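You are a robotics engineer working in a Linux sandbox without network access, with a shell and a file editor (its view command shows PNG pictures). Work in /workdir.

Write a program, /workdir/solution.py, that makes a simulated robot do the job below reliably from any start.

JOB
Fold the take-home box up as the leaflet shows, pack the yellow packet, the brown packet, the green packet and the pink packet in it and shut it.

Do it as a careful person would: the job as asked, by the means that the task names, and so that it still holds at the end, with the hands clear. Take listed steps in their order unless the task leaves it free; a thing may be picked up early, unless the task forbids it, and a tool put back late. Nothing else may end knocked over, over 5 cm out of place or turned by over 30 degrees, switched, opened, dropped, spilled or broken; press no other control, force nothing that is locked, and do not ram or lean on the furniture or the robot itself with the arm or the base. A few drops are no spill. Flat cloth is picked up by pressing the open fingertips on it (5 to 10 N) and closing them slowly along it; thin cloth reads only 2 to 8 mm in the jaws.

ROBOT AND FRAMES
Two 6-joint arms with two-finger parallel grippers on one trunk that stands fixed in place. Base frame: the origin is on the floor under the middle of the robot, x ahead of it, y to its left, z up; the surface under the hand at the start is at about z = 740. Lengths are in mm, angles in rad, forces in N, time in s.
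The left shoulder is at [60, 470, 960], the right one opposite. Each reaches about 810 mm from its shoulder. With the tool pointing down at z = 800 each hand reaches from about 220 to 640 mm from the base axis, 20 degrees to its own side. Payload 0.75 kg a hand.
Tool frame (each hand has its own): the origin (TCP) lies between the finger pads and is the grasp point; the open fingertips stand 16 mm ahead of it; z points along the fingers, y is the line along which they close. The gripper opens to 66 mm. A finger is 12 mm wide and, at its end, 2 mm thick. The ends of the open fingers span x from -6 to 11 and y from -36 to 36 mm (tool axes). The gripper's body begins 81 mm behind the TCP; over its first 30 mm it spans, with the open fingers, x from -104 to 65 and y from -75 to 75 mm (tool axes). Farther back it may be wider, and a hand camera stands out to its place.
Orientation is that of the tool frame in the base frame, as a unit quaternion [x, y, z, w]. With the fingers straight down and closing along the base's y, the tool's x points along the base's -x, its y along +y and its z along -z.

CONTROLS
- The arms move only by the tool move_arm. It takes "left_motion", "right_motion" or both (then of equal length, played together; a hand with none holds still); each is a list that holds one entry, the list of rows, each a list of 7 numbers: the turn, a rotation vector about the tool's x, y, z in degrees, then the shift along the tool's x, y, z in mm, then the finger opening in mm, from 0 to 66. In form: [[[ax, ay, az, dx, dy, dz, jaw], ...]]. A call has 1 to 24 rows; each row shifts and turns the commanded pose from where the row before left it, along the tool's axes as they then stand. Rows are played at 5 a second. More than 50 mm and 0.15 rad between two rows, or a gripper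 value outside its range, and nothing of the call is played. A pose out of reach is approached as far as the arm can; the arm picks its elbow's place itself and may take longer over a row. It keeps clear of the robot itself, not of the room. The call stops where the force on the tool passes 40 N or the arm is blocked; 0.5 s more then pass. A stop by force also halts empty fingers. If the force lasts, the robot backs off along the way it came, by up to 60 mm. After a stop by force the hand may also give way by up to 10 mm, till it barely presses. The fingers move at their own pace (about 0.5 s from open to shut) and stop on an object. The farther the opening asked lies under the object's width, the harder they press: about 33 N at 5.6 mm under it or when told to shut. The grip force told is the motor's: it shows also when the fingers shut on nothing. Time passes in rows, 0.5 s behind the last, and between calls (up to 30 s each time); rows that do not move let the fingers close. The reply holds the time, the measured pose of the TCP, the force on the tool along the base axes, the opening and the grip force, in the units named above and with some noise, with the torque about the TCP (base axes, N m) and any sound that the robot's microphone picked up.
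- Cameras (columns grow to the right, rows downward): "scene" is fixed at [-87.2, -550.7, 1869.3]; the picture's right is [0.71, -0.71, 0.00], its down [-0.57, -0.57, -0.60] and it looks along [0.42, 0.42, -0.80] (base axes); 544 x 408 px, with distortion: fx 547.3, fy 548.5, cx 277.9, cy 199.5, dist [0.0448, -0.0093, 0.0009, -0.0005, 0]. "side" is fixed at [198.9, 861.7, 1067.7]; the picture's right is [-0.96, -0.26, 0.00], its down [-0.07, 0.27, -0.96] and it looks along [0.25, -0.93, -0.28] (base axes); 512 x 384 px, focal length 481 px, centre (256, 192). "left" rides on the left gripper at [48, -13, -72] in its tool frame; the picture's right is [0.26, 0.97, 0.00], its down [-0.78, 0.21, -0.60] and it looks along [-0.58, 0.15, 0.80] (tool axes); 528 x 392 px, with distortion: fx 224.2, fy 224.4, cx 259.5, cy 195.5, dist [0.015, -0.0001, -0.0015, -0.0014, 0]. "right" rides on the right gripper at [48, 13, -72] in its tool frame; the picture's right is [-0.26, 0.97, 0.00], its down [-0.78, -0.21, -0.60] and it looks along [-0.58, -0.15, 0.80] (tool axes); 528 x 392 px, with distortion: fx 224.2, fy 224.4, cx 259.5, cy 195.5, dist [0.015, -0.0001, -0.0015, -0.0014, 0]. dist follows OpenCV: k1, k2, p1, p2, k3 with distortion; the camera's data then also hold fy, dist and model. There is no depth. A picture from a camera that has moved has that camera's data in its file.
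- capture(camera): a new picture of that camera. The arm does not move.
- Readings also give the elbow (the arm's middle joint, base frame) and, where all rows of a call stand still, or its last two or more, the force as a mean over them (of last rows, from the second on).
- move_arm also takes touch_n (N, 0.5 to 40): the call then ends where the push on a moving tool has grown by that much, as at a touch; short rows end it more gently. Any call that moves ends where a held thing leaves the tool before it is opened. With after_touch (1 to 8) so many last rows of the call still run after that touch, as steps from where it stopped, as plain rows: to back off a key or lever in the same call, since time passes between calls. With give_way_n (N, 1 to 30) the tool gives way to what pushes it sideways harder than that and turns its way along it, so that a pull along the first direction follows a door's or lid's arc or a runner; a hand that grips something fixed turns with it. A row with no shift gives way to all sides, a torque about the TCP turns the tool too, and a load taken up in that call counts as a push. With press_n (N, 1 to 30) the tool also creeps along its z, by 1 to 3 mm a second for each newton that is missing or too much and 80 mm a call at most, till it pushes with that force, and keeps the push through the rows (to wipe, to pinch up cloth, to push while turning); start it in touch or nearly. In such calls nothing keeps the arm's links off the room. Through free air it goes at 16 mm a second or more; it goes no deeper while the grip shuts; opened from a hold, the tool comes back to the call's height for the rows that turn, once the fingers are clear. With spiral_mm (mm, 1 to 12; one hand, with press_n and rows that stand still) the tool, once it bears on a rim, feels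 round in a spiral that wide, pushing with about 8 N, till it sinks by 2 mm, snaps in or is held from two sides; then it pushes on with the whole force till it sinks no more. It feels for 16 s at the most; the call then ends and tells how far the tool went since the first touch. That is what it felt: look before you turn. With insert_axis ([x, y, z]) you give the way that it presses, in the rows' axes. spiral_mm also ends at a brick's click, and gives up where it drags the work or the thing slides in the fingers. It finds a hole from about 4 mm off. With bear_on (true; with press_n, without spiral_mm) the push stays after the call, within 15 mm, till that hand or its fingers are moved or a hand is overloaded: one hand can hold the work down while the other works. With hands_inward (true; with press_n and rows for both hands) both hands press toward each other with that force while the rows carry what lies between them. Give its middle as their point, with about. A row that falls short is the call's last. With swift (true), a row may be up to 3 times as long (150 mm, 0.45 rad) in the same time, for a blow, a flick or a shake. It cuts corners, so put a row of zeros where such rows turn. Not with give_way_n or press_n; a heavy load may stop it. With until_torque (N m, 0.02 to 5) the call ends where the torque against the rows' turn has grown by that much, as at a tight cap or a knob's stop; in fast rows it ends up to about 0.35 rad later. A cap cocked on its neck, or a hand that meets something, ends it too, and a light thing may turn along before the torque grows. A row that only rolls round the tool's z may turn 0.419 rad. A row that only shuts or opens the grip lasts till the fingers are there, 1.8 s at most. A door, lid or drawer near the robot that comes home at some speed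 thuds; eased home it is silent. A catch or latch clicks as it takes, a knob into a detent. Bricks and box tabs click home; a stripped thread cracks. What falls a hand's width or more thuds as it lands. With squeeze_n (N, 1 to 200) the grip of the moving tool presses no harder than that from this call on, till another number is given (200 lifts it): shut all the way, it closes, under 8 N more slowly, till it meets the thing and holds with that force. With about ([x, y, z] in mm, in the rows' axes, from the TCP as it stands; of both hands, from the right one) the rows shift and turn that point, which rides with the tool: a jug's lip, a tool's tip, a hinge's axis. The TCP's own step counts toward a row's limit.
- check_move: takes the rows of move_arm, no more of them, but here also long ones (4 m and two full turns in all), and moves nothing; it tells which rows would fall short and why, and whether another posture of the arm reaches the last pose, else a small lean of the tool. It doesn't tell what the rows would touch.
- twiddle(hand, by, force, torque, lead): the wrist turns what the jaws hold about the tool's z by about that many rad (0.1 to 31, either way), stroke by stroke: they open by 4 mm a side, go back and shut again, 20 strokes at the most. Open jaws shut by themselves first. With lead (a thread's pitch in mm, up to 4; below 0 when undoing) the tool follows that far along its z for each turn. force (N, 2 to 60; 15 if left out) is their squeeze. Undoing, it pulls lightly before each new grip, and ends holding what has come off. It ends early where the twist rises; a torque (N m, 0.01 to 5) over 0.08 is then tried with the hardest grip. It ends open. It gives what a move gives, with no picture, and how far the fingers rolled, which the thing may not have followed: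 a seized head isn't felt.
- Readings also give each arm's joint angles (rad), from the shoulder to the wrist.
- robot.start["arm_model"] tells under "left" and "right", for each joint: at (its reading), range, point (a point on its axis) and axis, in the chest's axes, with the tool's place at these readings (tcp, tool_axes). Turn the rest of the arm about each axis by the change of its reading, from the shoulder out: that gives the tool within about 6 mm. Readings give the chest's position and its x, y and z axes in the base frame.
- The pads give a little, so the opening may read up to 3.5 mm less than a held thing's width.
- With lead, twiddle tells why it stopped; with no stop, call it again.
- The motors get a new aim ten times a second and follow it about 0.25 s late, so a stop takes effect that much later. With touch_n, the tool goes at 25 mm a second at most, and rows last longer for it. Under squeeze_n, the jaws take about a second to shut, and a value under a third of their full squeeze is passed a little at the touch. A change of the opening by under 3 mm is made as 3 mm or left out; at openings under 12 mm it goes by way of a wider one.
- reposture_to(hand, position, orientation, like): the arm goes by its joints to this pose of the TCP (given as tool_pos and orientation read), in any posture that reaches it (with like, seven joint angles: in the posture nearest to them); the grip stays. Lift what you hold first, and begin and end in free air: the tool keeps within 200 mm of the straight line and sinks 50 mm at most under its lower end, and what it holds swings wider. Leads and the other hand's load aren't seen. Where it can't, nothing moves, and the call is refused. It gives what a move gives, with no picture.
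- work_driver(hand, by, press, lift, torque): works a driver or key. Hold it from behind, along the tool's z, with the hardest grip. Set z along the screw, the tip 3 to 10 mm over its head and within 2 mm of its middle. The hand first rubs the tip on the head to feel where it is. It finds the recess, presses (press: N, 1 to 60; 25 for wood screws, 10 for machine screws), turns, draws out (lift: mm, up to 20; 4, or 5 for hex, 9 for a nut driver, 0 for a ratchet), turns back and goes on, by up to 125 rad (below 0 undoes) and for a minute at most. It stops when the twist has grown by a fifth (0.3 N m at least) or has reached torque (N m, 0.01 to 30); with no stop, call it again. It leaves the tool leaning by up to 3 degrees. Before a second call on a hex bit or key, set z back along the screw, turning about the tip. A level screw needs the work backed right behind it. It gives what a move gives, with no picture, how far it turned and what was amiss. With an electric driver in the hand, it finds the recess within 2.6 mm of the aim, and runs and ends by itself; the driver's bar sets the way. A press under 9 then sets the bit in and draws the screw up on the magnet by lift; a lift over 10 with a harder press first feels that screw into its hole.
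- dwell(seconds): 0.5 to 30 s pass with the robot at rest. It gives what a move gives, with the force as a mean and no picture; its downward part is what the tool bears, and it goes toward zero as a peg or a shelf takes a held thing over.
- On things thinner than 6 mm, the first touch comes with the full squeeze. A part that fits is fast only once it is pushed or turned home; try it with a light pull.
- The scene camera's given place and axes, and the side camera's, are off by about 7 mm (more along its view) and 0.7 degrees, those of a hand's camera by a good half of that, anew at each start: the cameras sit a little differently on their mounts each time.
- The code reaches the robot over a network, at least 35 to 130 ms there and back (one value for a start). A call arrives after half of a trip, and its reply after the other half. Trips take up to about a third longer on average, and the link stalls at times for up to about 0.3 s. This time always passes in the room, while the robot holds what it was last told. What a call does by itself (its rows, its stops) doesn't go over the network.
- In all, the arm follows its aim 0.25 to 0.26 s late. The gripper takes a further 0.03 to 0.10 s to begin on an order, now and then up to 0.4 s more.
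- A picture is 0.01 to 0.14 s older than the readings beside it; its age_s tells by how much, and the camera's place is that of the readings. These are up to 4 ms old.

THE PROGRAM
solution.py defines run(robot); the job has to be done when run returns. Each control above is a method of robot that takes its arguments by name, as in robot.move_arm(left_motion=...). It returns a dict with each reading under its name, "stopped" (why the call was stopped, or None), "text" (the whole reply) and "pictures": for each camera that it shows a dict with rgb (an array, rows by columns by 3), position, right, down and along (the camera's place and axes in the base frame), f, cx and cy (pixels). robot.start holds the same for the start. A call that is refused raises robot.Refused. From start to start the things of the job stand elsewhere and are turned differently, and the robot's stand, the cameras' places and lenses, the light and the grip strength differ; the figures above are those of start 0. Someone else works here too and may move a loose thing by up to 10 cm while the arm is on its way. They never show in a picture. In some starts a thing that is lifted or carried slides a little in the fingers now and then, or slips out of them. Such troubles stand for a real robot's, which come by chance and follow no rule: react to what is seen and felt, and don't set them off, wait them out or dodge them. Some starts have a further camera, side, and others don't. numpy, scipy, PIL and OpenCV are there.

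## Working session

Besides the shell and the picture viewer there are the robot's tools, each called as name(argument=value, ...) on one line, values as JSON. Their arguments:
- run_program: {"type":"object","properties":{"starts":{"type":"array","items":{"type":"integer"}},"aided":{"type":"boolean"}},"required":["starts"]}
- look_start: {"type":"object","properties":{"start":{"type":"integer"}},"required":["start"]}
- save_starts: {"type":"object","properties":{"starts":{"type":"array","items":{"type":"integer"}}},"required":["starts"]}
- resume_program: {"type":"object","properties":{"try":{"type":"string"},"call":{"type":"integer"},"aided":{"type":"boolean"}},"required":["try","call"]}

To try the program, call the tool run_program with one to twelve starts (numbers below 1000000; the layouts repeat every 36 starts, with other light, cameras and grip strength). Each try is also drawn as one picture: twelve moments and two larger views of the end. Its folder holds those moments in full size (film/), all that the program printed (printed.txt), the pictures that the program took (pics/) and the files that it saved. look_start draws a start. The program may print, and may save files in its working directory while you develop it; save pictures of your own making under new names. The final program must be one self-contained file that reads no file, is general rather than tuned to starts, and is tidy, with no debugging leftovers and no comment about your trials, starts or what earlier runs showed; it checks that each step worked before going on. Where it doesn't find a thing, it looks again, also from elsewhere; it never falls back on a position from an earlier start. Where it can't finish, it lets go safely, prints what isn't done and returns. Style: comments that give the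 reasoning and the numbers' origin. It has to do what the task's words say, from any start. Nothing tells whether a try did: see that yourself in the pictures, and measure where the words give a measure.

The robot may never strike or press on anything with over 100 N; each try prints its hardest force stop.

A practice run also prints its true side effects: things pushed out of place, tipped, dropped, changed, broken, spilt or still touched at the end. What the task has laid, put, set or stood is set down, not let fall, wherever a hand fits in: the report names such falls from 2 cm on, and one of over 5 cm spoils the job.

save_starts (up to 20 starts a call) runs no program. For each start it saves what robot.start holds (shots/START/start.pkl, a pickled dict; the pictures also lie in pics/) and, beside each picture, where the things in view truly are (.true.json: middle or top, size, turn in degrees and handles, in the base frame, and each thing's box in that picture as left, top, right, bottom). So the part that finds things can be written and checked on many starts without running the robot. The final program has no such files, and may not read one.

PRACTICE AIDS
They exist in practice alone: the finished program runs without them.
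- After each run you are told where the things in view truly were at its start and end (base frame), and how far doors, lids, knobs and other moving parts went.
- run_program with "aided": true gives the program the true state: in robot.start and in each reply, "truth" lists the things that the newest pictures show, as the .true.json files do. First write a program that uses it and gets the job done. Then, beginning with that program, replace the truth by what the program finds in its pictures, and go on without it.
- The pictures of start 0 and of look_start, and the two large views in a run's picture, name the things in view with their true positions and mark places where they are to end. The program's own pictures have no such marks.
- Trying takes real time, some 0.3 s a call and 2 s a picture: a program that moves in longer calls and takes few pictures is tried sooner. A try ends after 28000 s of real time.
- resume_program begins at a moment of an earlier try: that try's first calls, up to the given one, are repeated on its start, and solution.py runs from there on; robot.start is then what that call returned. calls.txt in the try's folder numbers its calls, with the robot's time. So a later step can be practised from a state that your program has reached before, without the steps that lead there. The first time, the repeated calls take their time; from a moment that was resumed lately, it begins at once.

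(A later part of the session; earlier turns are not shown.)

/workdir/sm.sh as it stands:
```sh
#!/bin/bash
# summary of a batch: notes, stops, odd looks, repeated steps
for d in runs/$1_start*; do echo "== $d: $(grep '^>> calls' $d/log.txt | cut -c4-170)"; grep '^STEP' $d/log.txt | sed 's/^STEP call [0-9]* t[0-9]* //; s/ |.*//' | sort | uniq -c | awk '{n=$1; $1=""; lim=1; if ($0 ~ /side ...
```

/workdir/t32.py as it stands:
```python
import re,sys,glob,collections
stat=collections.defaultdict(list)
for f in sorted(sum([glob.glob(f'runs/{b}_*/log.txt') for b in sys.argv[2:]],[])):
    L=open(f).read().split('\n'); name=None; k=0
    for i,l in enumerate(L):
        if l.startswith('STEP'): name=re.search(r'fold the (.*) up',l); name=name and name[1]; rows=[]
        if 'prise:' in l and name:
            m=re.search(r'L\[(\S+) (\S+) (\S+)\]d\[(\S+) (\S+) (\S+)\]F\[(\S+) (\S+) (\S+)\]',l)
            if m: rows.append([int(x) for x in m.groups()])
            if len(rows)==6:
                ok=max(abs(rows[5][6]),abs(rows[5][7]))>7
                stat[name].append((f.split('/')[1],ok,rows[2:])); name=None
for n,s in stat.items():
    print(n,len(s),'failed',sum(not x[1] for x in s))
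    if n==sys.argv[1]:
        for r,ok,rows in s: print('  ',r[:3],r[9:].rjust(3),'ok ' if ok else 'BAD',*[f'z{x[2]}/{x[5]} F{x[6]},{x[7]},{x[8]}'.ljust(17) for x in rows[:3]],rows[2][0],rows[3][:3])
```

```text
truly, parts that move: take-home box front wall turns from 90 (shut) to 0 (open) degrees: -0 at the start, -0.1 to 90.7 on the way, 89.4 at the end; take-home box left side turns from 90 (shut) to 0 (open) degrees: 0 at the start, 0 to 159.3 on the way, 89.9 at the end; take-home box back wall turns from 90 (shut) to 0 (open) degrees: -0 at the start, -1.2 to 90.6 on the way, 87.2 at the end; take-home box right side turns from 90 (shut) to 0 (open) degrees: 0 at the start, 0 to 160.9 on the way, 89.6 at the end; take-home box wall top turns from 90 (shut) to 0 (open) degrees: -0 at the start, -0 to 98.1 on the way, 82 at the end; take-home box left front ear turns from 90 (shut) to 0 (open) degrees: -0 at the start, -73.7 to 149.9 on the way, 89.5 at the end; take-home box left back ear turns from 90 (shut) to 0 (open) degrees: 0 at the start, -73.7 to 150.5 on the way, 89.3 at the end; take-home box inner wall turns from 90 (shut) to 0 (open) degrees: -0 at the start, -0 to 109.3 on the way, 97 at the end
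The box is folded, packed and shut.
calls 552 t955 steps 39 last: None | T[387 -81 0] ns=90 nfe=90 nbe=89 fs=90 ffe=90 fbe=89 fw=89 wt=82 iw=97 bw=87 l=95 nwg=90 fwg=91 fl=84

start 135: the program ran to its end; ended at 1011 s after 593 calls; force stops 0; side effects: none; picture: runs/083_start135/film.png
truly, at the start (base frame, mm): take-home box middle [489.0, 206.0, 741.0], turned 20.0 degrees; packet middle [340.0, -56.0, 752.0], turned -127.0 degrees; take-home box inside top [489.0, 207.0, 743.0], turned 20.0 degrees; packet middle [432.0, -177.0, 752.0], turned -83.0 degrees; packet middle [520.0, -98.0, 752.0], turned -85.0 degrees; packet middle [640.0, -99.0, 752.0], turned -164.0 degrees; take-home box left side middle [383.0, 166.0, 741.0], turned to 0.0 degrees (shut 90.0, open 0.0); take-home box left front ear middle [422.0, 63.0, 741.0], turned to -0.0 degrees (shut 90.0, open 0.0); take-home box left back ear middle [346.0, 267.0, 741.0], turned to 0.0 degrees (shut 90.0, open 0.0); take-home box front wall middle [527.0, 104.0, 741.0], turned to -0.0 degrees (shut 90.0, open 0.0); take-home box left lid wing middle [318.0, 371.0, 741.0], turned to 0.0 degrees (shut 90.0, open 0.0); take-home box back wall middle [452.0, 307.0, 741.0], turned to -0.0 degrees (shut 90.0, open 0.0); take-home box wall top middle [536.0, 81.0, 741.0], turned to -0.0 degrees (shut 90.0, open 0.0); take-home box inner wall middle [544.0, 58.0, 741.0], turned to 0.0 degrees (shut 90.0, open 0.0)
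truly, at the end (base frame, mm): take-home box middle [396.0, -77.0, 741.0], turned -1.0 degrees; packet middle [456.0, -75.0, 755.0], turned 89.0 degrees; take-home box inside top [396.0, -76.0, 743.0], turned -1.0 degrees; packet middle [421.0, -70.0, 755.0], turned -91.0 degrees; packet middle [381.0, -76.0, 755.0], turned -91.0 degrees; packet middle [340.0, -74.0, 755.0], turned -90.0 degrees; take-home box wall top middle [395.0, -161.0, 785.0], turned to 86.7 degrees (shut 90.0, open 0.0); take-home box front wall middle [395.0, -164.0, 763.0], turned to 89.3 degrees (shut 90.0, open 0.0); take-home box inner wall middle [395.0, -157.0, 764.0], turned to 92.5 degrees (shut 90.0, open 0.0); take-home box right front ear middle [460.0, -161.0, 763.0], turned to 89.5 degrees (shut 90.0, open 0.0); take-home box lid flap middle [395.0, -152.0, 761.0], turned to 84.3 degrees (shut 90.0, open 0.0); take-home box left front ear middle [331.0, -160.0, 763.0], turned to 89.5 degrees (shut 90.0, open 0.0); take-home box lid middle [396.0, -70.0, 781.0], turned to 95.1 degrees (shut 90.0, open 0.0); take-home box right side middle [488.0, -78.0, 763.0], turned to 89.8 degrees (shut 90.0, open 0.0); take-home box right lid wing middle [483.0, -73.0, 765.0], turned to 91.2 degrees (shut 90.0, open 0.0); take-home box left side middle [304.0, -76.0, 763.0], turned to 89.6 degrees (shut 90.0, open 0.0)
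truly, parts that move: take-home box left side turns from 90 (shut) to 0 (open) degrees: 0 at the start, 0 to 158.4 on the way, 89.6 at the end; take-home box left front ear turns from 90 (shut) to 0 (open) degrees: -0 at the start, -71 to 149.9 on the way, 89.5 at the end; take-home box left back ear turns from 90 (shut) to 0 (open) degrees: 0 at the start, -71 to 150.8 on the way, 89.3 at the end; take-home box front wall turns from 90 (shut) to 0 (open) degrees: -0 at the start, -0.1 to 90.6 on the way, 89.3 at the end; take-home box left lid wing turns from 90 (shut) to 0 (open) degrees: 0 at the start, 0 to 160.6 on the way, 89.5 at the end; take-home box back wall turns from 90 (shut) to 0 (open) degrees: -0 at the start, -1.1 to 90.6 on the way, 87.2 at the end; take-home box wall top turns from 90 (shut) to 0 (open) degrees: -0 at the start, -0 to 98.3 on the way, 86.7 at the end; take-home box inner wall turns from 90 (shut) to 0 (open) degrees: 0 at the start, 0 to 110.3 on the way, 92.5 at the end
The box is folded, packed and shut.
calls 593 t1011 steps 42 last: None | T[396 -77 -1] ns=90 nfe=90 nbe=89 fs=90 ffe=90 fbe=89 fw=89 wt=87 iw=92 bw=87 l=95 nwg=90 fwg=91 fl=84

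start 136: the program ran to its end; ended at 950 s after 577 calls; force stops 0; side effects: none; picture: runs/083_start136/film.png
truly, at the start (base frame, mm): take-home box middle [422.0, 109.0, 741.0], turned 16.0 degrees; packet middle [342.0, -274.0, 752.0], turned -63.0 degrees; take-home box inside top [422.0, 111.0, 743.0], turned 16.0 degrees; packet middle [443.0, -288.0, 752.0], turned -92.0 degrees; packet middle [520.0, -201.0, 752.0], turned -77.0 degrees; packet middle [680.0, -226.0, 752.0], turned 30.0 degrees; take-home box left side middle [313.0, 78.0, 741.0], turned to 0.0 degrees (shut 90.0, open 0.0); take-home box left front ear middle [344.0, -28.0, 741.0], turned to -0.0 degrees (shut 90.0, open 0.0); take-home box front wall middle [452.0, 5.0, 741.0], turned to -0.0 degrees (shut 90.0, open 0.0); take-home box left back ear middle [285.0, 182.0, 741.0], turned to 0.0 degrees (shut 90.0, open 0.0); take-home box wall top middle [458.0, -19.0, 741.0], turned to -0.0 degrees (shut 90.0, open 0.0); take-home box back wall middle [393.0, 213.0, 741.0], turned to -0.0 degrees (shut 90.0, open 0.0); take-home box inner wall middle [465.0, -43.0, 741.0], turned to 0.0 degrees (shut 90.0, open 0.0); take-home box right side middle [531.0, 140.0, 741.0], turned to 0.0 degrees (shut 90.0, open 0.0); take-home box right front ear middle [561.0, 34.0, 741.0], turned to -0.0 degrees (shut 90.0, open 0.0); take-home box right back ear middle [502.0, 243.0, 741.0], turned to 0.0 degrees (shut 90.0, open 0.0)
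truly, at the end (base frame, mm): take-home box middle [398.0, -79.0, 741.0], turned -1.0 degrees; packet middle [460.0, -77.0, 755.0], turned -91.0 degrees; take-home box inside top [398.0, -77.0, 743.0], turned -1.0 degrees; packet middle [421.0, -77.0, 755.0], turned -92.0 degrees; packet middle [385.0, -82.0, 755.0], turned -92.0 degrees; packet middle [343.0, -82.0, 758.0], turned 79.0 degrees; take-home box wall top middle [397.0, -162.0, 785.0], turned to 85.6 degrees (shut 90.0, open 0.0); take-home box front wall middle [397.0, -166.0, 763.0], turned to 89.3 degrees (shut 90.0, open 0.0); take-home box inner wall middle [397.0, -158.0, 764.0], turned to 93.4 degrees (shut 90.0, open 0.0); take-home box right front ear middle [461.0, -163.0, 763.0], turned to 89.5 degrees (shut 90.0, open 0.0); take-home box lid flap middle [397.0, -154.0, 761.0], turned to 84.5 degrees (shut 90.0, open 0.0); take-home box left front ear middle [332.0, -161.0, 763.0], turned to 89.5 degrees (shut 90.0, open 0.0); take-home box lid middle [398.0, -72.0, 781.0], turned to 95.1 degrees (shut 90.0, open 0.0); take-home box right side middle [490.0, -81.0, 763.0], turned to 89.9 degrees (shut 90.0, open 0.0); take-home box right lid wing middle [485.0, -76.0, 765.0], turned to 91.4 degrees (shut 90.0, open 0.0); take-home box left side middle [307.0, -77.0, 763.0], turned to 89.6 degrees (shut 90.0, open 0.0)
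truly, parts that move: take-home box left side turns from 90 (shut) to 0 (open) degrees: 0 at the start, 0 to 159 on the way, 89.6 at the end; take-home box left front ear turns from 90 (shut) to 0 (open) degrees: -0 at the start, -73 to 149.4 on the way, 89.5 at the end; take-home box front wall turns from 90 (shut) to 0 (open) degrees: -0 at the start, -0 to 90.6 on the way, 89.3 at the end; take-home box left back ear turns from 90 (shut) to 0 (open) degrees: 0 at the start, -72.9 to 150.9 on the way, 89.3 at the end; take-home box wall top turns from 90 (shut) to 0 (open) degrees: -0 at the start, -0 to 98.4 on the way, 85.6 at the end; take-home box back wall turns from 90 (shut) to 0 (open) degrees: -0 at the start, -0.5 to 90.6 on the way, 87.2 at the end; take-home box inner wall turns from 90 (shut) to 0 (open) degrees: 0 at the start, 0 to 109.1 on the way, 93.4 at the end; take-home box right side turns from 90 (shut) to 0 (open) degrees: 0 at the start, 0 to 160.7 on the way, 89.9 at the end
Trouble when trying to pack the pink packet: stopped in row 8 (right hand): the held thing left the tool; the commanded pose is now the measured one
The box is folded, packed and shut.
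calls 577 t950 steps 42 last: None | T[398 -79 -1] ns=90 nfe=90 nbe=89 fs=90 ffe=90 fbe=89 fw=89 wt=86 iw=93 bw=87 l=95 nwg=90 fwg=91 fl=84

start 137: the program ran to its end; ended at 905 s after 547 calls; force stops 0; side effects: none; picture: runs/083_start137/film.png
truly, at the start (base frame, mm): take-home box middle [417.0, 67.0, 741.0], turned -11.0 degrees; packet middle [335.0, -285.0, 752.0], turned -65.0 degrees; take-home box inside top [417.0, 69.0, 743.0], turned -11.0 degrees; packet middle [706.0, -198.0, 752.0], turned 88.0 degrees; packet middle [497.0, -137.0, 752.0], turned -179.0 degrees; packet middle [547.0, -226.0, 752.0], turned -144.0 degrees; take-home box left side middle [305.0, 89.0, 741.0], turned to 0.0 degrees (shut 90.0, open 0.0); take-home box left back ear middle [327.0, 194.0, 741.0], turned to 0.0 degrees (shut 90.0, open 0.0); take-home box left front ear middle [284.0, -19.0, 741.0], turned to -0.0 degrees (shut 90.0, open 0.0); take-home box back wall middle [437.0, 173.0, 741.0], turned to 0.0 degrees (shut 90.0, open 0.0); take-home box front wall middle [396.0, -39.0, 741.0], turned to -0.0 degrees (shut 90.0, open 0.0); take-home box inner wall middle [386.0, -88.0, 741.0], turned to 0.0 degrees (shut 90.0, open 0.0); take-home box wall top middle [391.0, -64.0, 741.0], turned to 0.0 degrees (shut 90.0, open 0.0); take-home box right side middle [528.0, 45.0, 741.0], turned to 0.0 degrees (shut 90.0, open 0.0); take-home box left lid wing middle [356.0, 297.0, 741.0], turned to 0.0 degrees (shut 90.0, open 0.0); take-home box lid middle [457.0, 274.0, 741.0], turned to 0.0 degrees (shut 90.0, open 0.0)
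truly, at the end (base frame, mm): take-home box middle [405.0, -73.0, 741.0], turned 1.0 degrees; packet middle [467.0, -63.0, 755.0], turned -89.0 degrees; take-home box inside top [405.0, -71.0, 743.0], turned 1.0 degrees; packet middle [427.0, -66.0, 755.0], turned 91.0 degrees; packet middle [389.0, -69.0, 755.0], turned 90.0 degrees; packet middle [348.0, -70.0, 755.0], turned -89.0 degrees; take-home box wall top middle [407.0, -156.0, 785.0], turned to 81.2 degrees (shut 90.0, open 0.0); take-home box front wall middle [407.0, -160.0, 763.0], turned to 89.4 degrees (shut 90.0, open 0.0); take-home box inner wall middle [407.0, -153.0, 764.0], turned to 97.7 degrees (shut 90.0, open 0.0); take-home box right front ear middle [471.0, -155.0, 763.0], turned to 89.6 degrees (shut 90.0, open 0.0); take-home box lid flap middle [407.0, -148.0, 761.0], turned to 84.5 degrees (shut 90.0, open 0.0); take-home box left front ear middle [342.0, -157.0, 763.0], turned to 89.5 degrees (shut 90.0, open 0.0); take-home box lid middle [405.0, -66.0, 781.0], turned to 95.1 degrees (shut 90.0, open 0.0); take-home box right side middle [497.0, -71.0, 763.0], turned to 90.2 degrees (shut 90.0, open 0.0); take-home box right lid wing middle [492.0, -67.0, 765.0], turned to 91.1 degrees (shut 90.0, open 0.0); take-home box left side middle [314.0, -74.0, 763.0], turned to 89.6 degrees (shut 90.0, open 0.0)
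truly, parts that move: take-home box left side turns from 90 (shut) to 0 (open) degrees: 0 at the start, 0 to 159.7 on the way, 89.6 at the end; take-home box left back ear turns from 90 (shut) to 0 (open) degrees: 0 at the start, -75.1 to 150.7 on the way, 89.3 at the end; take-home box left front ear turns from 90 (shut) to 0 (open) degrees: -0 at the start, -75.2 to 149.8 on the way, 89.5 at the end; take-home box back wall turns from 90 (shut) to 0 (open) degrees: 0 at the start, -1.2 to 90.6 on the way, 87.2 at the end; take-home box front wall turns from 90 (shut) to 0 (open) degrees: -0 at the start, -0 to 90.6 on the way, 89.4 at the end; take-home box inner wall turns from 90 (shut) to 0 (open) degrees: 0 at the start, 0 to 108.4 on the way, 97.7 at the end; take-home box wall top turns from 90 (shut) to 0 (open) degrees: 0 at the start, 0 to 98.2 on the way, 81.2 at the end; take-home box right side turns from 90 (shut) to 0 (open) degrees: 0 at the start, 0 to 161 on the way, 90.2 at the end
The box is folded, packed and shut.
calls 547 t905 steps 39 last: None | T[405 -73 1] ns=90 nfe=90 nbe=89 fs=90 ffe=90 fbe=89 fw=89 wt=81 iw=98 bw=87 l=95 nwg=92 fwg=91 fl=84

start 138: the program ran to its end; ended at 1149 s after 665 calls; force stops 2, the hardest at 45 N; side effects: none; picture: runs/083_start138/film.png
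truly, at the start (base frame, mm): take-home box middle [422.0, 157.0, 741.0], turned 19.0 degrees; packet middle [336.0, -171.0, 752.0], turned -131.0 degrees; take-home box inside top [422.0, 159.0, 743.0], turned 19.0 degrees; packet middle [423.0, -124.0, 752.0], turned -90.0 degrees; packet middle [494.0, -119.0, 752.0], turned -100.0 degrees; packet middle [667.0, -120.0, 752.0], turned 46.0 degrees; take-home box left side middle [315.0, 121.0, 741.0], turned to 0.0 degrees (shut 90.0, open 0.0); take-home box left back ear middle [281.0, 223.0, 741.0], turned to 0.0 degrees (shut 90.0, open 0.0); take-home box back wall middle [387.0, 260.0, 741.0], turned to -0.0 degrees (shut 90.0, open 0.0); take-home box left front ear middle [351.0, 17.0, 741.0], turned to -0.0 degrees (shut 90.0, open 0.0); take-home box front wall middle [457.0, 55.0, 741.0], turned to -0.0 degrees (shut 90.0, open 0.0); take-home box wall top middle [465.0, 31.0, 741.0], turned to -0.0 degrees (shut 90.0, open 0.0); take-home box left lid wing middle [255.0, 327.0, 741.0], turned to 0.0 degrees (shut 90.0, open 0.0); take-home box lid middle [354.0, 358.0, 741.0], turned to 0.0 degrees (shut 90.0, open 0.0); take-home box inner wall middle [473.0, 8.0, 741.0], turned to 0.0 degrees (shut 90.0, open 0.0); take-home box right side middle [529.0, 194.0, 741.0], turned to 0.0 degrees (shut 90.0, open 0.0)
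truly, at the end (base frame, mm): take-home box middle [412.0, -94.0, 741.0], turned -1.0 degrees; packet middle [471.0, -95.0, 755.0], turned 87.0 degrees; take-home box inside top [412.0, -92.0, 743.0], turned -1.0 degrees; packet middle [432.0, -82.0, 755.0], turned 88.0 degrees; packet middle [395.0, -80.0, 755.0], turned 88.0 degrees; packet middle [352.0, -95.0, 755.0], turned 89.0 degrees; take-home box wall top middle [410.0, -177.0, 785.0], turned to 89.8 degrees (shut 90.0, open 0.0); take-home box front wall middle [409.0, -181.0, 763.0], turned to 89.3 degrees (shut 90.0, open 0.0); take-home box inner wall middle [410.0, -173.0, 763.0], turned to 89.3 degrees (shut 90.0, open 0.0); take-home box lid flap middle [410.0, -169.0, 761.0], turned to 84.4 degrees (shut 90.0, open 0.0); take-home box right front ear middle [473.0, -179.0, 762.0], turned to 89.6 degrees (shut 90.0, open 0.0); take-home box left front ear middle [346.0, -176.0, 762.0], turned to 89.6 degrees (shut 90.0, open 0.0); take-home box lid middle [412.0, -87.0, 781.0], turned to 95.1 degrees (shut 90.0, open 0.0); take-home box right side middle [502.0, -96.0, 763.0], turned to 91.8 degrees (shut 90.0, open 0.0); take-home box right lid wing middle [498.0, -91.0, 765.0], turned to 90.7 degrees (shut 90.0, open 0.0); take-home box left side middle [321.0, -92.0, 763.0], turned to 91.8 degrees (shut 90.0, open 0.0)
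truly, parts that move: take-home box left side turns from 90 (shut) to 0 (open) degrees: 0 at the start, 0 to 159.1 on the way, 91.8 at the end; take-home box left back ear turns from 90 (shut) to 0 (open) degrees: 0 at the start, -73.3 to 149.8 on the way, 89.4 at the end; take-home box back wall turns from 90 (shut) to 0 (open) degrees: -0 at the start, -0.8 to 90.6 on the way, 87.2 at the end; take-home box left front ear turns from 90 (shut) to 0 (open) degrees: -0 at the start, -73.3 to 150.4 on the way, 89.6 at the end; take-home box front wall turns from 90 (shut) to 0 (open) degrees: -0 at the start, -0.1 to 90.6 on the way, 89.3 at the end; take-home box wall top turns from 90 (shut) to 0 (open) degrees: -0 at the start, -0 to 98.2 on the way, 89.8 at the end; take-home box left lid wing turns from 90 (shut) to 0 (open) degrees: 0 at the start, 0 to 159.5 on the way, 89 at the end; take-home box lid turns from 90 (shut) to 0 (open) degrees: 0 at the start, -0.7 to 95.1 on the way, 95.1 at the end
Trouble when trying to slide the blank into reach: stopped in row 6 (left hand): the force on the tool passed its limit at 40 N (the readings are from after the stop); the commanded pose is now the measured one
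Trouble when trying to shut the lid: stopped in row 2 (right hand): the force on the tool passed its limit at 45 N (the readings are from after the stop); the commanded pose is now the measured one
The box is folded, packed and shut.
calls 665 t1149 steps 46 last: None | T[412 -94 -1] ns=92 nfe=90 nbe=89 fs=92 ffe=90 fbe=89 fw=89 wt=90 iw=89 bw=87 l=95 nwg=89 fwg=91 fl=84

start 139: the program ran to its end; ended at 1006 s after 574 calls; force stops 0; side effects: none; picture: runs/083_start139/film.png
truly, at the start (base frame, mm): take-home box middle [483.0, 201.0, 742.0], turned -12.0 degrees; packet middle [422.0, -170.0, 752.0], turned -102.0 degrees; take-home box inside top [483.0, 203.0, 743.0], turned -12.0 degrees; packet middle [299.0, 3.0, 752.0], turned -98.0 degrees; packet middle [580.0, -53.0, 752.0], turned -97.0 degrees; packet middle [598.0, -189.0, 752.0], turned 29.0 degrees; take-home box left side middle [372.0, 224.0, 742.0], turned to -0.0 degrees (shut 90.0, open 0.0); take-home box left front ear middle [350.0, 116.0, 742.0], turned to -0.0 degrees (shut 90.0, open 0.0); take-home box front wall middle [461.0, 95.0, 742.0], turned to -0.0 degrees (shut 90.0, open 0.0); take-home box left back ear middle [394.0, 329.0, 742.0], turned to 0.0 degrees (shut 90.0, open 0.0); take-home box wall top middle [456.0, 71.0, 742.0], turned to 0.0 degrees (shut 90.0, open 0.0); take-home box back wall middle [505.0, 307.0, 742.0], turned to -0.1 degrees (shut 90.0, open 0.0); take-home box inner wall middle [451.0, 47.0, 742.0], turned to 0.0 degrees (shut 90.0, open 0.0); take-home box right side middle [594.0, 178.0, 742.0], turned to -0.0 degrees (shut 90.0, open 0.0); take-home box right front ear middle [571.0, 70.0, 742.0], turned to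 -0.0 degrees (shut 90.0, open 0.0); take-home box right back ear middle [615.0, 284.0, 742.0], turned to 0.0 degrees (shut 90.0, open 0.0)
truly, at the end (base frame, mm): take-home box middle [399.0, -75.0, 741.0], turned 1.0 degrees; packet middle [459.0, -68.0, 755.0], turned -89.0 degrees; take-home box inside top [399.0, -73.0, 743.0], turned 1.0 degrees; packet middle [423.0, -65.0, 755.0], turned -88.0 degrees; packet middle [384.0, -79.0, 755.0], turned -90.0 degrees; packet middle [343.0, -69.0, 755.0], turned -83.0 degrees; take-home box wall top middle [400.0, -159.0, 785.0], turned to 81.7 degrees (shut 90.0, open 0.0); take-home box front wall middle [400.0, -162.0, 763.0], turned to 89.4 degrees (shut 90.0, open 0.0); take-home box inner wall middle [400.0, -155.0, 764.0], turned to 97.2 degrees (shut 90.0, open 0.0); take-home box lid flap middle [400.0, -150.0, 761.0], turned to 84.5 degrees (shut 90.0, open 0.0); take-home box right front ear middle [465.0, -158.0, 763.0], turned to 89.5 degrees (shut 90.0, open 0.0); take-home box left front ear middle [336.0, -160.0, 763.0], turned to 89.5 degrees (shut 90.0, open 0.0); take-home box lid middle [399.0, -68.0, 781.0], turned to 95.1 degrees (shut 90.0, open 0.0); take-home box right side middle [491.0, -74.0, 763.0], turned to 89.9 degrees (shut 90.0, open 0.0); take-home box right lid wing middle [484.0, -69.0, 765.0], turned to 95.3 degrees (shut 90.0, open 0.0); take-home box left side middle [307.0, -77.0, 763.0], turned to 89.7 degrees (shut 90.0, open 0.0)
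truly, parts that move: take-home box left side turns from 90 (shut) to 0 (open) degrees: -0 at the start, -0 to 158.7 on the way, 89.7 at the end; take-home box left front ear turns from 90 (shut) to 0 (open) degrees: -0 at the start, -72 to 148 on the way, 89.5 at the end; take-home box front wall turns from 90 (shut) to 0 (open) degrees: -0 at the start, -0.1 to 90.6 on the way, 89.4 at the end; take-home box left back ear turns from 90 (shut) to 0 (open) degrees: 0 at the start, -72 to 150.4 on the way, 89.3 at the end; take-home box wall top turns from 90 (shut) to 0 (open) degrees: 0 at the start, 0 to 98.2 on the way, 81.7 at the end; take-home box back wall turns from 90 (shut) to 0 (open) degrees: -0.1 at the start, -0.2 to 90.6 on the way, 87.2 at the end; take-home box inner wall turns from 90 (shut) to 0 (open) degrees: 0 at the start, 0 to 109 on the way, 97.2 at the end; take-home box right side turns from 90 (shut) to 0 (open) degrees: -0 at the start, -0 to 160.9 on the way, 89.9 at the end
The box is folded, packed and shut.
calls 574 t1006 steps 40 last: None | T[399 -75 1] ns=90 nfe=90 nbe=89 fs=90 ffe=90 fbe=89 fw=89 wt=82 iw=97 bw=87 l=95 nwg=90 fwg=95 fl=84

start 140: the program ran to its end; ended at 1020 s after 589 calls; force stops 0; side effects: none; picture: runs/083_start140/film.png
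truly, at the start (base frame, mm): take-home box middle [367.0, 197.0, 741.0], turned 22.0 degrees; packet middle [335.0, -88.0, 752.0], turned -88.0 degrees; take-home box inside top [366.0, 199.0, 743.0], turned 22.0 degrees; packet middle [395.0, -83.0, 752.0], turned 93.0 degrees; packet middle [476.0, -86.0, 752.0], turned 120.0 degrees; packet middle [586.0, -87.0, 752.0], turned 70.0 degrees; take-home box left front ear middle [303.0, 53.0, 741.0], turned to -0.0 degrees (shut 90.0, open 0.0); take-home box right side middle [472.0, 239.0, 741.0], turned to 0.0 degrees (shut 90.0, open 0.0); take-home box inner wall middle [426.0, 51.0, 741.0], turned to 0.0 degrees (shut 90.0, open 0.0); take-home box front wall middle [407.0, 96.0, 741.0], turned to -0.0 degrees (shut 90.0, open 0.0); take-home box back wall middle [327.0, 298.0, 741.0], turned to -0.0 degrees (shut 90.0, open 0.0); take-home box wall top middle [417.0, 73.0, 741.0], turned to -0.0 degrees (shut 90.0, open 0.0); take-home box right front ear middle [513.0, 136.0, 741.0], turned to -0.0 degrees (shut 90.0, open 0.0); take-home box right back ear middle [432.0, 339.0, 741.0], turned to 0.0 degrees (shut 90.0, open 0.0); take-home box left side middle [262.0, 155.0, 741.0], turned to 0.0 degrees (shut 90.0, open 0.0); take-home box left back ear middle [222.0, 255.0, 741.0], turned to 0.0 degrees (shut 90.0, open 0.0)
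truly, at the end (base frame, mm): take-home box middle [384.0, -86.0, 741.0], turned -1.0 degrees; packet middle [444.0, -74.0, 755.0], turned 91.0 degrees; take-home box inside top [384.0, -84.0, 743.0], turned -1.0 degrees; packet middle [410.0, -83.0, 755.0], turned 89.0 degrees; packet middle [372.0, -77.0, 755.0], turned 90.0 degrees; packet middle [329.0, -86.0, 755.0], turned 92.0 degrees; take-home box wall top middle [382.0, -170.0, 785.0], turned to 90.1 degrees (shut 90.0, open 0.0); take-home box front wall middle [382.0, -173.0, 763.0], turned to 89.3 degrees (shut 90.0, open 0.0); take-home box inner wall middle [382.0, -166.0, 763.0], turned to 89.1 degrees (shut 90.0, open 0.0); take-home box right front ear middle [447.0, -171.0, 763.0], turned to 89.5 degrees (shut 90.0, open 0.0); take-home box lid flap middle [382.0, -161.0, 761.0], turned to 84.4 degrees (shut 90.0, open 0.0); take-home box left front ear middle [318.0, -168.0, 763.0], turned to 89.5 degrees (shut 90.0, open 0.0); take-home box lid middle [384.0, -79.0, 781.0], turned to 95.1 degrees (shut 90.0, open 0.0); take-home box right side middle [476.0, -88.0, 763.0], turned to 89.6 degrees (shut 90.0, open 0.0); take-home box right lid wing middle [470.0, -83.0, 765.0], turned to 93.4 degrees (shut 90.0, open 0.0); take-home box left side middle [292.0, -84.0, 763.0], turned to 89.6 degrees (shut 90.0, open 0.0)
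truly, parts that move: take-home box left front ear turns from 90 (shut) to 0 (open) degrees: -0 at the start, -73.6 to 150.5 on the way, 89.5 at the end; take-home box right side turns from 90 (shut) to 0 (open) degrees: 0 at the start, 0 to 160.5 on the way, 89.6 at the end; take-home box inner wall turns from 90 (shut) to 0 (open) degrees: 0 at the start, 0 to 109.9 on the way, 89.1 at the end; take-home box front wall turns from 90 (shut) to 0 (open) degrees: -0 at the start, -0.1 to 90.6 on the way, 89.3 at the end; take-home box back wall turns from 90 (shut) to 0 (open) degrees: -0 at the start, -0.8 to 90.6 on the way, 87.2 at the end; take-home box wall top turns from 90 (shut) to 0 (open) degrees: -0 at the start, -0 to 98.3 on the way, 90.1 at the end; take-home box right front ear turns from 90 (shut) to 0 (open) degrees: -0 at the start, -77.5 to 149.6 on the way, 89.5 at the end; take-home box right back ear turns from 90 (shut) to 0 (open) degrees: 0 at the start, -77.4 to 149.3 on the way, 89.3 at the end
The box is folded, packed and shut.
calls 589 t1020 steps 42 last: None | T[384 -86 -1] ns=90 nfe=90 nbe=89 fs=90 ffe=90 fbe=89 fw=89 wt=90 iw=89 bw=87 l=95 nwg=91 fwg=93 fl=84

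start 141: the program ran to its end; ended at 961 s after 554 calls; force stops 0; side effects: none; picture: runs/083_start141/film.png
truly, at the start (base frame, mm): take-home box middle [395.0, 68.0, 741.0], turned 7.0 degrees; packet middle [289.0, -234.0, 752.0], turned -115.0 degrees; take-home box inside top [394.0, 70.0, 743.0], turned 7.0 degrees; packet middle [375.0, -189.0, 752.0], turned -92.0 degrees; packet middle [619.0, -105.0, 752.0], turned 82.0 degrees; packet middle [458.0, -209.0, 752.0], turned 71.0 degrees; take-home box left side middle [282.0, 55.0, 741.0], turned to 0.0 degrees (shut 90.0, open 0.0); take-home box front wall middle [407.0, -39.0, 741.0], turned to -0.0 degrees (shut 90.0, open 0.0); take-home box back wall middle [382.0, 176.0, 741.0], turned to -0.0 degrees (shut 90.0, open 0.0); take-home box left front ear middle [295.0, -54.0, 741.0], turned to -0.0 degrees (shut 90.0, open 0.0); take-home box left back ear middle [270.0, 162.0, 741.0], turned to 0.0 degrees (shut 90.0, open 0.0); take-home box wall top middle [410.0, -64.0, 741.0], turned to -0.0 degrees (shut 90.0, open 0.0); take-home box inner wall middle [413.0, -88.0, 741.0], turned to 0.0 degrees (shut 90.0, open 0.0); take-home box right side middle [507.0, 81.0, 741.0], turned to 0.0 degrees (shut 90.0, open 0.0); take-home box right front ear middle [520.0, -28.0, 741.0], turned to -0.0 degrees (shut 90.0, open 0.0); take-home box right back ear middle [494.0, 188.0, 741.0], turned to 0.0 degrees (shut 90.0, open 0.0)
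truly, at the end (base frame, mm): take-home box middle [382.0, -82.0, 741.0], turned -1.0 degrees; packet middle [442.0, -79.0, 755.0], turned -92.0 degrees; take-home box inside top [382.0, -80.0, 743.0], turned -1.0 degrees; packet middle [412.0, -71.0, 755.0], turned -92.0 degrees; packet middle [367.0, -78.0, 755.0], turned 90.0 degrees; packet middle [326.0, -80.0, 755.0], turned 89.0 degrees; take-home box wall top middle [380.0, -165.0, 785.0], turned to 84.9 degrees (shut 90.0, open 0.0); take-home box front wall middle [380.0, -169.0, 763.0], turned to 89.3 degrees (shut 90.0, open 0.0); take-home box inner wall middle [380.0, -161.0, 764.0], turned to 94.1 degrees (shut 90.0, open 0.0); take-home box right front ear middle [445.0, -167.0, 763.0], turned to 89.5 degrees (shut 90.0, open 0.0); take-home box lid flap middle [380.0, -157.0, 761.0], turned to 84.4 degrees (shut 90.0, open 0.0); take-home box left front ear middle [316.0, -164.0, 763.0], turned to 89.5 degrees (shut 90.0, open 0.0); take-home box lid middle [382.0, -75.0, 781.0], turned to 95.1 degrees (shut 90.0, open 0.0); take-home box right side middle [474.0, -84.0, 763.0], turned to 89.8 degrees (shut 90.0, open 0.0); take-home box right lid wing middle [469.0, -79.0, 765.0], turned to 92.7 degrees (shut 90.0, open 0.0); take-home box left side middle [291.0, -80.0, 763.0], turned to 89.6 degrees (shut 90.0, open 0.0)
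truly, parts that move: take-home box left side turns from 90 (shut) to 0 (open) degrees: 0 at the start, 0 to 158.2 on the way, 89.6 at the end; take-home box front wall turns from 90 (shut) to 0 (open) degrees: -0 at the start, -0.1 to 90.7 on the way, 89.3 at the end; take-home box back wall turns from 90 (shut) to 0 (open) degrees: -0 at the start, -1.2 to 90.6 on the way, 87.2 at the end; take-home box left front ear turns from 90 (shut) to 0 (open) degrees: -0 at the start, -70.4 to 150.6 on the way, 89.5 at the end; take-home box left back ear turns from 90 (shut) to 0 (open) degrees: 0 at the start, -70.4 to 150.9 on the way, 89.3 at the end; take-home box wall top turns from 90 (shut) to 0 (open) degrees: -0 at the start, -0 to 98.3 on the way, 84.9 at the end; take-home box inner wall turns from 90 (shut) to 0 (open) degrees: 0 at the start, 0 to 108.8 on the way, 94.1 at the end; take-home box right side turns from 90 (shut) to 0 (open) degrees: 0 at the start, 0 to 160.7 on the way, 89.8 at the end
The box is folded, packed and shut.
calls 554 t961 steps 39 last: None | T[382 -82 -1] ns=90 nfe=90 nbe=89 fs=90 ffe=90 fbe=89 fw=89 wt=85 iw=94 bw=87 l=95 nwg=89 fwg=93 fl=84

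start 142: the program ran to its end; ended at 902 s after 524 calls; force stops 0; side effects: none; picture: runs/083_start142/film.png
truly, at the start (base frame, mm): take-home box middle [447.0, 12.0, 742.0], turned -1.0 degrees; packet middle [335.0, -294.0, 752.0], turned -53.0 degrees; take-home box inside top [447.0, 14.0, 743.0], turned -1.0 degrees; packet middle [433.0, -256.0, 752.0], turned -93.0 degrees; packet middle [491.0, -272.0, 752.0], turned -89.0 degrees; packet middle [638.0, -228.0, 752.0], turned -172.0 degrees; take-home box left side middle [334.0, 15.0, 742.0], turned to -0.0 degrees (shut 90.0, open 0.0); take-home box left back ear middle [337.0, 123.0, 742.0], turned to 0.0 degrees (shut 90.0, open 0.0); take-home box back wall middle [449.0, 120.0, 742.0], turned to -0.1 degrees (shut 90.0, open 0.0); take-home box left front ear middle [331.0, -95.0, 742.0], turned to -0.0 degrees (shut 90.0, open 0.0); take-home box front wall middle [444.0, -96.0, 742.0], turned to -0.0 degrees (shut 90.0, open 0.0); take-home box wall top middle [444.0, -121.0, 742.0], turned to 0.0 degrees (shut 90.0, open 0.0); take-home box inner wall middle [443.0, -145.0, 742.0], turned to 0.0 degrees (shut 90.0, open 0.0); take-home box left lid wing middle [349.0, 229.0, 741.0], turned to 0.0 degrees (shut 90.0, open 0.0); take-home box lid middle [452.0, 223.0, 741.0], turned to 0.1 degrees (shut 90.0, open 0.0); take-home box right side middle [560.0, 9.0, 742.0], turned to -0.0 degrees (shut 90.0, open 0.0)
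truly, at the end (base frame, mm): take-home box middle [400.0, -76.0, 741.0], turned 0.0 degrees; packet middle [458.0, -71.0, 755.0], turned -91.0 degrees; take-home box inside top [400.0, -74.0, 743.0], turned 0.0 degrees; packet middle [419.0, -70.0, 755.0], turned -91.0 degrees; packet middle [389.0, -71.0, 755.0], turned -90.0 degrees; packet middle [347.0, -73.0, 755.0], turned 90.0 degrees; take-home box wall top middle [399.0, -160.0, 785.0], turned to 86.7 degrees (shut 90.0, open 0.0); take-home box front wall middle [399.0, -163.0, 763.0], turned to 89.3 degrees (shut 90.0, open 0.0); take-home box inner wall middle [399.0, -156.0, 764.0], turned to 92.4 degrees (shut 90.0, open 0.0); take-home box right front ear middle [464.0, -160.0, 763.0], turned to 89.5 degrees (shut 90.0, open 0.0); take-home box lid flap middle [399.0, -151.0, 761.0], turned to 84.3 degrees (shut 90.0, open 0.0); take-home box left front ear middle [335.0, -159.0, 763.0], turned to 89.5 degrees (shut 90.0, open 0.0); take-home box lid middle [400.0, -69.0, 781.0], turned to 95.1 degrees (shut 90.0, open 0.0); take-home box right side middle [491.0, -77.0, 763.0], turned to 90.1 degrees (shut 90.0, open 0.0); take-home box right lid wing middle [487.0, -72.0, 765.0], turned to 91.5 degrees (shut 90.0, open 0.0); take-home box left side middle [308.0, -75.0, 763.0], turned to 89.8 degrees (shut 90.0, open 0.0)
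truly, parts that move: take-home box left side turns from 90 (shut) to 0 (open) degrees: -0 at the start, -0 to 158.2 on the way, 89.8 at the end; take-home box left back ear turns from 90 (shut) to 0 (open) degrees: 0 at the start, -70.2 to 150.6 on the way, 89.3 at the end; take-home box back wall turns from 90 (shut) to 0 (open) degrees: -0.1 at the start, -1.1 to 90.6 on the way, 87.2 at the end; take-home box left front ear turns from 90 (shut) to 0 (open) degrees: -0 at the start, -70.3 to 149.7 on the way, 89.5 at the end; take-home box front wall turns from 90 (shut) to 0 (open) degrees: -0 at the start, -0.1 to 90.5 on the way, 89.3 at the end; take-home box wall top turns from 90 (shut) to 0 (open) degrees: 0 at the start, 0 to 98 on the way, 86.7 at the end; take-home box inner wall turns from 90 (shut) to 0 (open) degrees: 0 at the start, 0 to 110.4 on the way, 92.4 at the end; take-home box left lid wing turns from 90 (shut) to 0 (open) degrees: 0 at the start, 0 to 158.3 on the way, 89.9 at the end
The box is folded, packed and shut.
calls 524 t902 steps 37 last: None | T[400 -76 -0] ns=90 nfe=90 nbe=89 fs=90 ffe=90 fbe=89 fw=89 wt=87 iw=92 bw=87 l=95 nwg=90 fwg=92 fl=84

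start 143: the program ran to its end; ended at 969 s after 576 calls; force stops 0; side effects: none; picture: runs/083_start143/film.png
truly, at the start (base frame, mm): take-home box middle [390.0, 108.0, 741.0], turned 30.0 degrees; packet middle [285.0, -298.0, 752.0], turned -107.0 degrees; take-home box inside top [389.0, 110.0, 743.0], turned 30.0 degrees; packet middle [380.0, -165.0, 752.0], turned 165.0 degrees; packet middle [569.0, -193.0, 752.0], turned -142.0 degrees; packet middle [556.0, -330.0, 752.0], turned -166.0 degrees; take-home box left side middle [292.0, 52.0, 741.0], turned to 0.0 degrees (shut 90.0, open 0.0); take-home box back wall middle [336.0, 202.0, 741.0], turned to -0.0 degrees (shut 90.0, open 0.0); take-home box left back ear middle [239.0, 145.0, 741.0], turned to 0.0 degrees (shut 90.0, open 0.0); take-home box front wall middle [445.0, 15.0, 741.0], turned to -0.0 degrees (shut 90.0, open 0.0); take-home box left front ear middle [348.0, -44.0, 741.0], turned to -0.0 degrees (shut 90.0, open 0.0); take-home box wall top middle [457.0, -7.0, 741.0], turned to -0.0 degrees (shut 90.0, open 0.0); take-home box right side middle [488.0, 165.0, 741.0], turned to 0.0 degrees (shut 90.0, open 0.0); take-home box inner wall middle [469.0, -28.0, 741.0], turned to 0.0 degrees (shut 90.0, open 0.0); take-home box right back ear middle [434.0, 258.0, 741.0], turned to 0.0 degrees (shut 90.0, open 0.0); take-home box right front ear middle [543.0, 70.0, 741.0], turned to -0.0 degrees (shut 90.0, open 0.0)
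truly, at the end (base frame, mm): take-home box middle [387.0, -81.0, 741.0], turned -1.0 degrees; packet middle [444.0, -77.0, 755.0], turned -91.0 degrees; take-home box inside top [387.0, -80.0, 743.0], turned -1.0 degrees; packet middle [410.0, -78.0, 755.0], turned -91.0 degrees; packet middle [370.0, -76.0, 755.0], turned -91.0 degrees; packet middle [331.0, -75.0, 755.0], turned -92.0 degrees; take-home box wall top middle [386.0, -165.0, 785.0], turned to 80.9 degrees (shut 90.0, open 0.0); take-home box front wall middle [386.0, -168.0, 763.0], turned to 89.4 degrees (shut 90.0, open 0.0); take-home box inner wall middle [386.0, -161.0, 764.0], turned to 98.0 degrees (shut 90.0, open 0.0); take-home box right front ear middle [450.0, -166.0, 763.0], turned to 89.6 degrees (shut 90.0, open 0.0); take-home box lid flap middle [386.0, -156.0, 761.0], turned to 84.5 degrees (shut 90.0, open 0.0); take-home box left front ear middle [321.0, -164.0, 763.0], turned to 89.6 degrees (shut 90.0, open 0.0); take-home box lid middle [387.0, -74.0, 781.0], turned to 95.1 degrees (shut 90.0, open 0.0); take-home box right side middle [478.0, -83.0, 763.0], turned to 90.2 degrees (shut 90.0, open 0.0); take-home box right lid wing middle [473.0, -78.0, 765.0], turned to 93.5 degrees (shut 90.0, open 0.0); take-home box left side middle [295.0, -80.0, 763.0], turned to 90.0 degrees (shut 90.0, open 0.0)
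truly, parts that move: take-home box left side turns from 90 (shut) to 0 (open) degrees: 0 at the start, 0 to 158.6 on the way, 90 at the end; take-home box back wall turns from 90 (shut) to 0 (open) degrees: -0 at the start, -0.5 to 90.6 on the way, 87.2 at the end; take-home box left back ear turns from 90 (shut) to 0 (open) degrees: 0 at the start, -71.5 to 150.7 on the way, 89.4 at the end; take-home box front wall turns from 90 (shut) to 0 (open) degrees: -0 at the start, -0.1 to 90.6 on the way, 89.4 at the end; take-home box left front ear turns from 90 (shut) to 0 (open) degrees: -0 at the start, -71.5 to 149.4 on the way, 89.6 at the end; take-home box wall top turns from 90 (shut) to 0 (open) degrees: -0 at the start, -0 to 98.5 on the way, 80.9 at the end; take-home box right side turns from 90 (shut) to 0 (open) degrees: 0 at the start, 0 to 160.7 on the way, 90.2 at the end; take-home box inner wall turns from 90 (shut) to 0 (open) degrees: 0 at the start, 0 to 109.2 on the way, 98 at the end
The box is folded, packed and shut.
calls 576 t969 steps 40 last: None | T[387 -81 -1] ns=90 nfe=90 nbe=89 fs=90 ffe=90 fbe=89 fw=89 wt=81 iw=98 bw=87 l=95 nwg=90 fwg=94 fl=84
```

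```bash
cd /workdir; sh sm.sh 083 | cut -c1-260; python3 t32.py x 083
```

```text
== runs/083_start132: calls 635 t1090 steps 44 last: None | T[376 -74 0] ns=90 nfe=90 nbe=89 fs=90 ffe=90 fbe=89 fw=89 wt=82 iw=97 bw=87 l=95 nwg=92 fwg=92 fl=84
   x6 look into the tray;   x2 pack the pink packet;
     !! 334 stopped in row 3 (right hand): the held thing left the tool; 
== runs/083_start133: calls 598 t986 steps 42 last: None | T[400 -84 -2] ns=90 nfe=90 nbe=89 fs=90 ffe=90 fbe=89 fw=89 wt=88 iw=91 bw=87 l=95 nwg=91 fwg=90 fl=84

     !! 324 stopped in row 3 (right hand): the held thing left the tool; 
     !! 367 stopped in row 16 (right hand): the force on the tool passed its limit at 40 N 
>> Trouble when trying to fold the far wing up: stopped in row 16 (right hand): the force on the tool passed its limit at 40 N 
== runs/083_start134: calls 552 t955 steps 39 last: None | T[387 -81 0] ns=90 nfe=90 nbe=89 fs=90 ffe=90 fbe=89 fw=89 wt=82 iw=97 bw=87 l=95 nwg=90 fwg=91 fl=84

== runs/083_start135: calls 593 t1011 steps 42 last: None | T[396 -77 -1] ns=90 nfe=90 nbe=89 fs=90 ffe=90 fbe=89 fw=89 wt=87 iw=92 bw=87 l=95 nwg=90 fwg=91 fl=84
   x6 look into the tray;   x2 pack the pink packet;
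     !! 296 stopped in row 3 (right hand): the held thing left the tool; 
== runs/083_start136: calls 577 t950 steps 42 last: None | T[398 -79 -1] ns=90 nfe=90 nbe=89 fs=90 ffe=90 fbe=89 fw=89 wt=86 iw=93 bw=87 l=95 nwg=90 fwg=91 fl=84
   x7 look into the tray;   x3 pack the pink packet;
     !! 509 stopped in row 8 (right hand): the held thing left the tool; 
>> Trouble when trying to pack the pink packet: stopped in row 8 (right hand): the held thing left the tool; 
== runs/083_start137: calls 547 t905 steps 39 last: None | T[405 -73 1] ns=90 nfe=90 nbe=89 fs=90 ffe=90 fbe=89 fw=89 wt=81 iw=98 bw=87 l=95 nwg=92 fwg=91 fl=84
   x6 look into the tray;   x2 pack the brown packet;
     !! 258 stopped in row 3 (right hand): the held thing left the tool; 
== runs/083_start138: calls 665 t1149 steps 46 last: None | T[412 -94 -1] ns=92 nfe=90 nbe=89 fs=92 ffe=90 fbe=89 fw=89 wt=90 iw=89 bw=87 l=95 nwg=89 fwg=91 fl=84
   x6 look into the tray;   x2 pack the pink packet;   x2 see whether the lid is shut;   x2 shut the lid;   x2 slide the tray into reach;
     !! 88 stopped in row 6 (left hand): the force on the tool passed its limit at 40 N 
>> Trouble when trying to slide the blank into reach: stopped in row 6 (left hand): the force on the tool passed its limit at 40 N 
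     !! 611 stopped in row 2 (right hand): the force on the tool passed its limit at 45 N 
>> Trouble when trying to shut the lid: stopped in row 2 (right hand): the force on the tool passed its limit at 45 N 
== runs/083_start139: calls 574 t1006 steps 40 last: None | T[399 -75 1] ns=90 nfe=90 nbe=89 fs=90 ffe=90 fbe=89 fw=89 wt=82 iw=97 bw=87 l=95 nwg=90 fwg=95 fl=84
   x3 fold the near wing up;
     !! 284 stopped in row 3 (right hand): the held thing left the tool; 
== runs/083_start140: calls 589 t1020 steps 42 last: None | T[384 -86 -1] ns=90 nfe=90 nbe=89 fs=90 ffe=90 fbe=89 fw=89 wt=90 iw=89 bw=87 l=95 nwg=91 fwg=93 fl=84
   x2 move the pink packet aside;
     !! 309 stopped in row 3 (right hand): the held thing left the tool; 
== runs/083_start141: calls 554 t961 steps 39 last: None | T[382 -82 -1] ns=90 nfe=90 nbe=89 fs=90 ffe=90 fbe=89 fw=89 wt=85 iw=94 bw=87 l=95 nwg=89 fwg=93 fl=84

== runs/083_start142: calls 524 t902 steps 37 last: None | T[400 -76 -0] ns=90 nfe=90 nbe=89 fs=90 ffe=90 fbe=89 fw=89 wt=87 iw=92 bw=87 l=95 nwg=90 fwg=92 fl=84
   x2 slide the tray into reach;
     !! 233 stopped in row 3 (right hand): the held thing left the tool; 
== runs/083_start143: calls 576 t969 steps 40 last: None | T[387 -81 -1] ns=90 nfe=90 nbe=89 fs=90 ffe=90 fbe=89 fw=89 wt=81 iw=98 bw=87 l=95 nwg=90 fwg=94 fl=84
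   x3 fold the near side up;
     MISS 219 left 3 [268 117 768]
near side 13 failed 2
far side 12 failed 0
far wing 12 failed 2
near wing 13 failed 1
flap 12 failed 0
```

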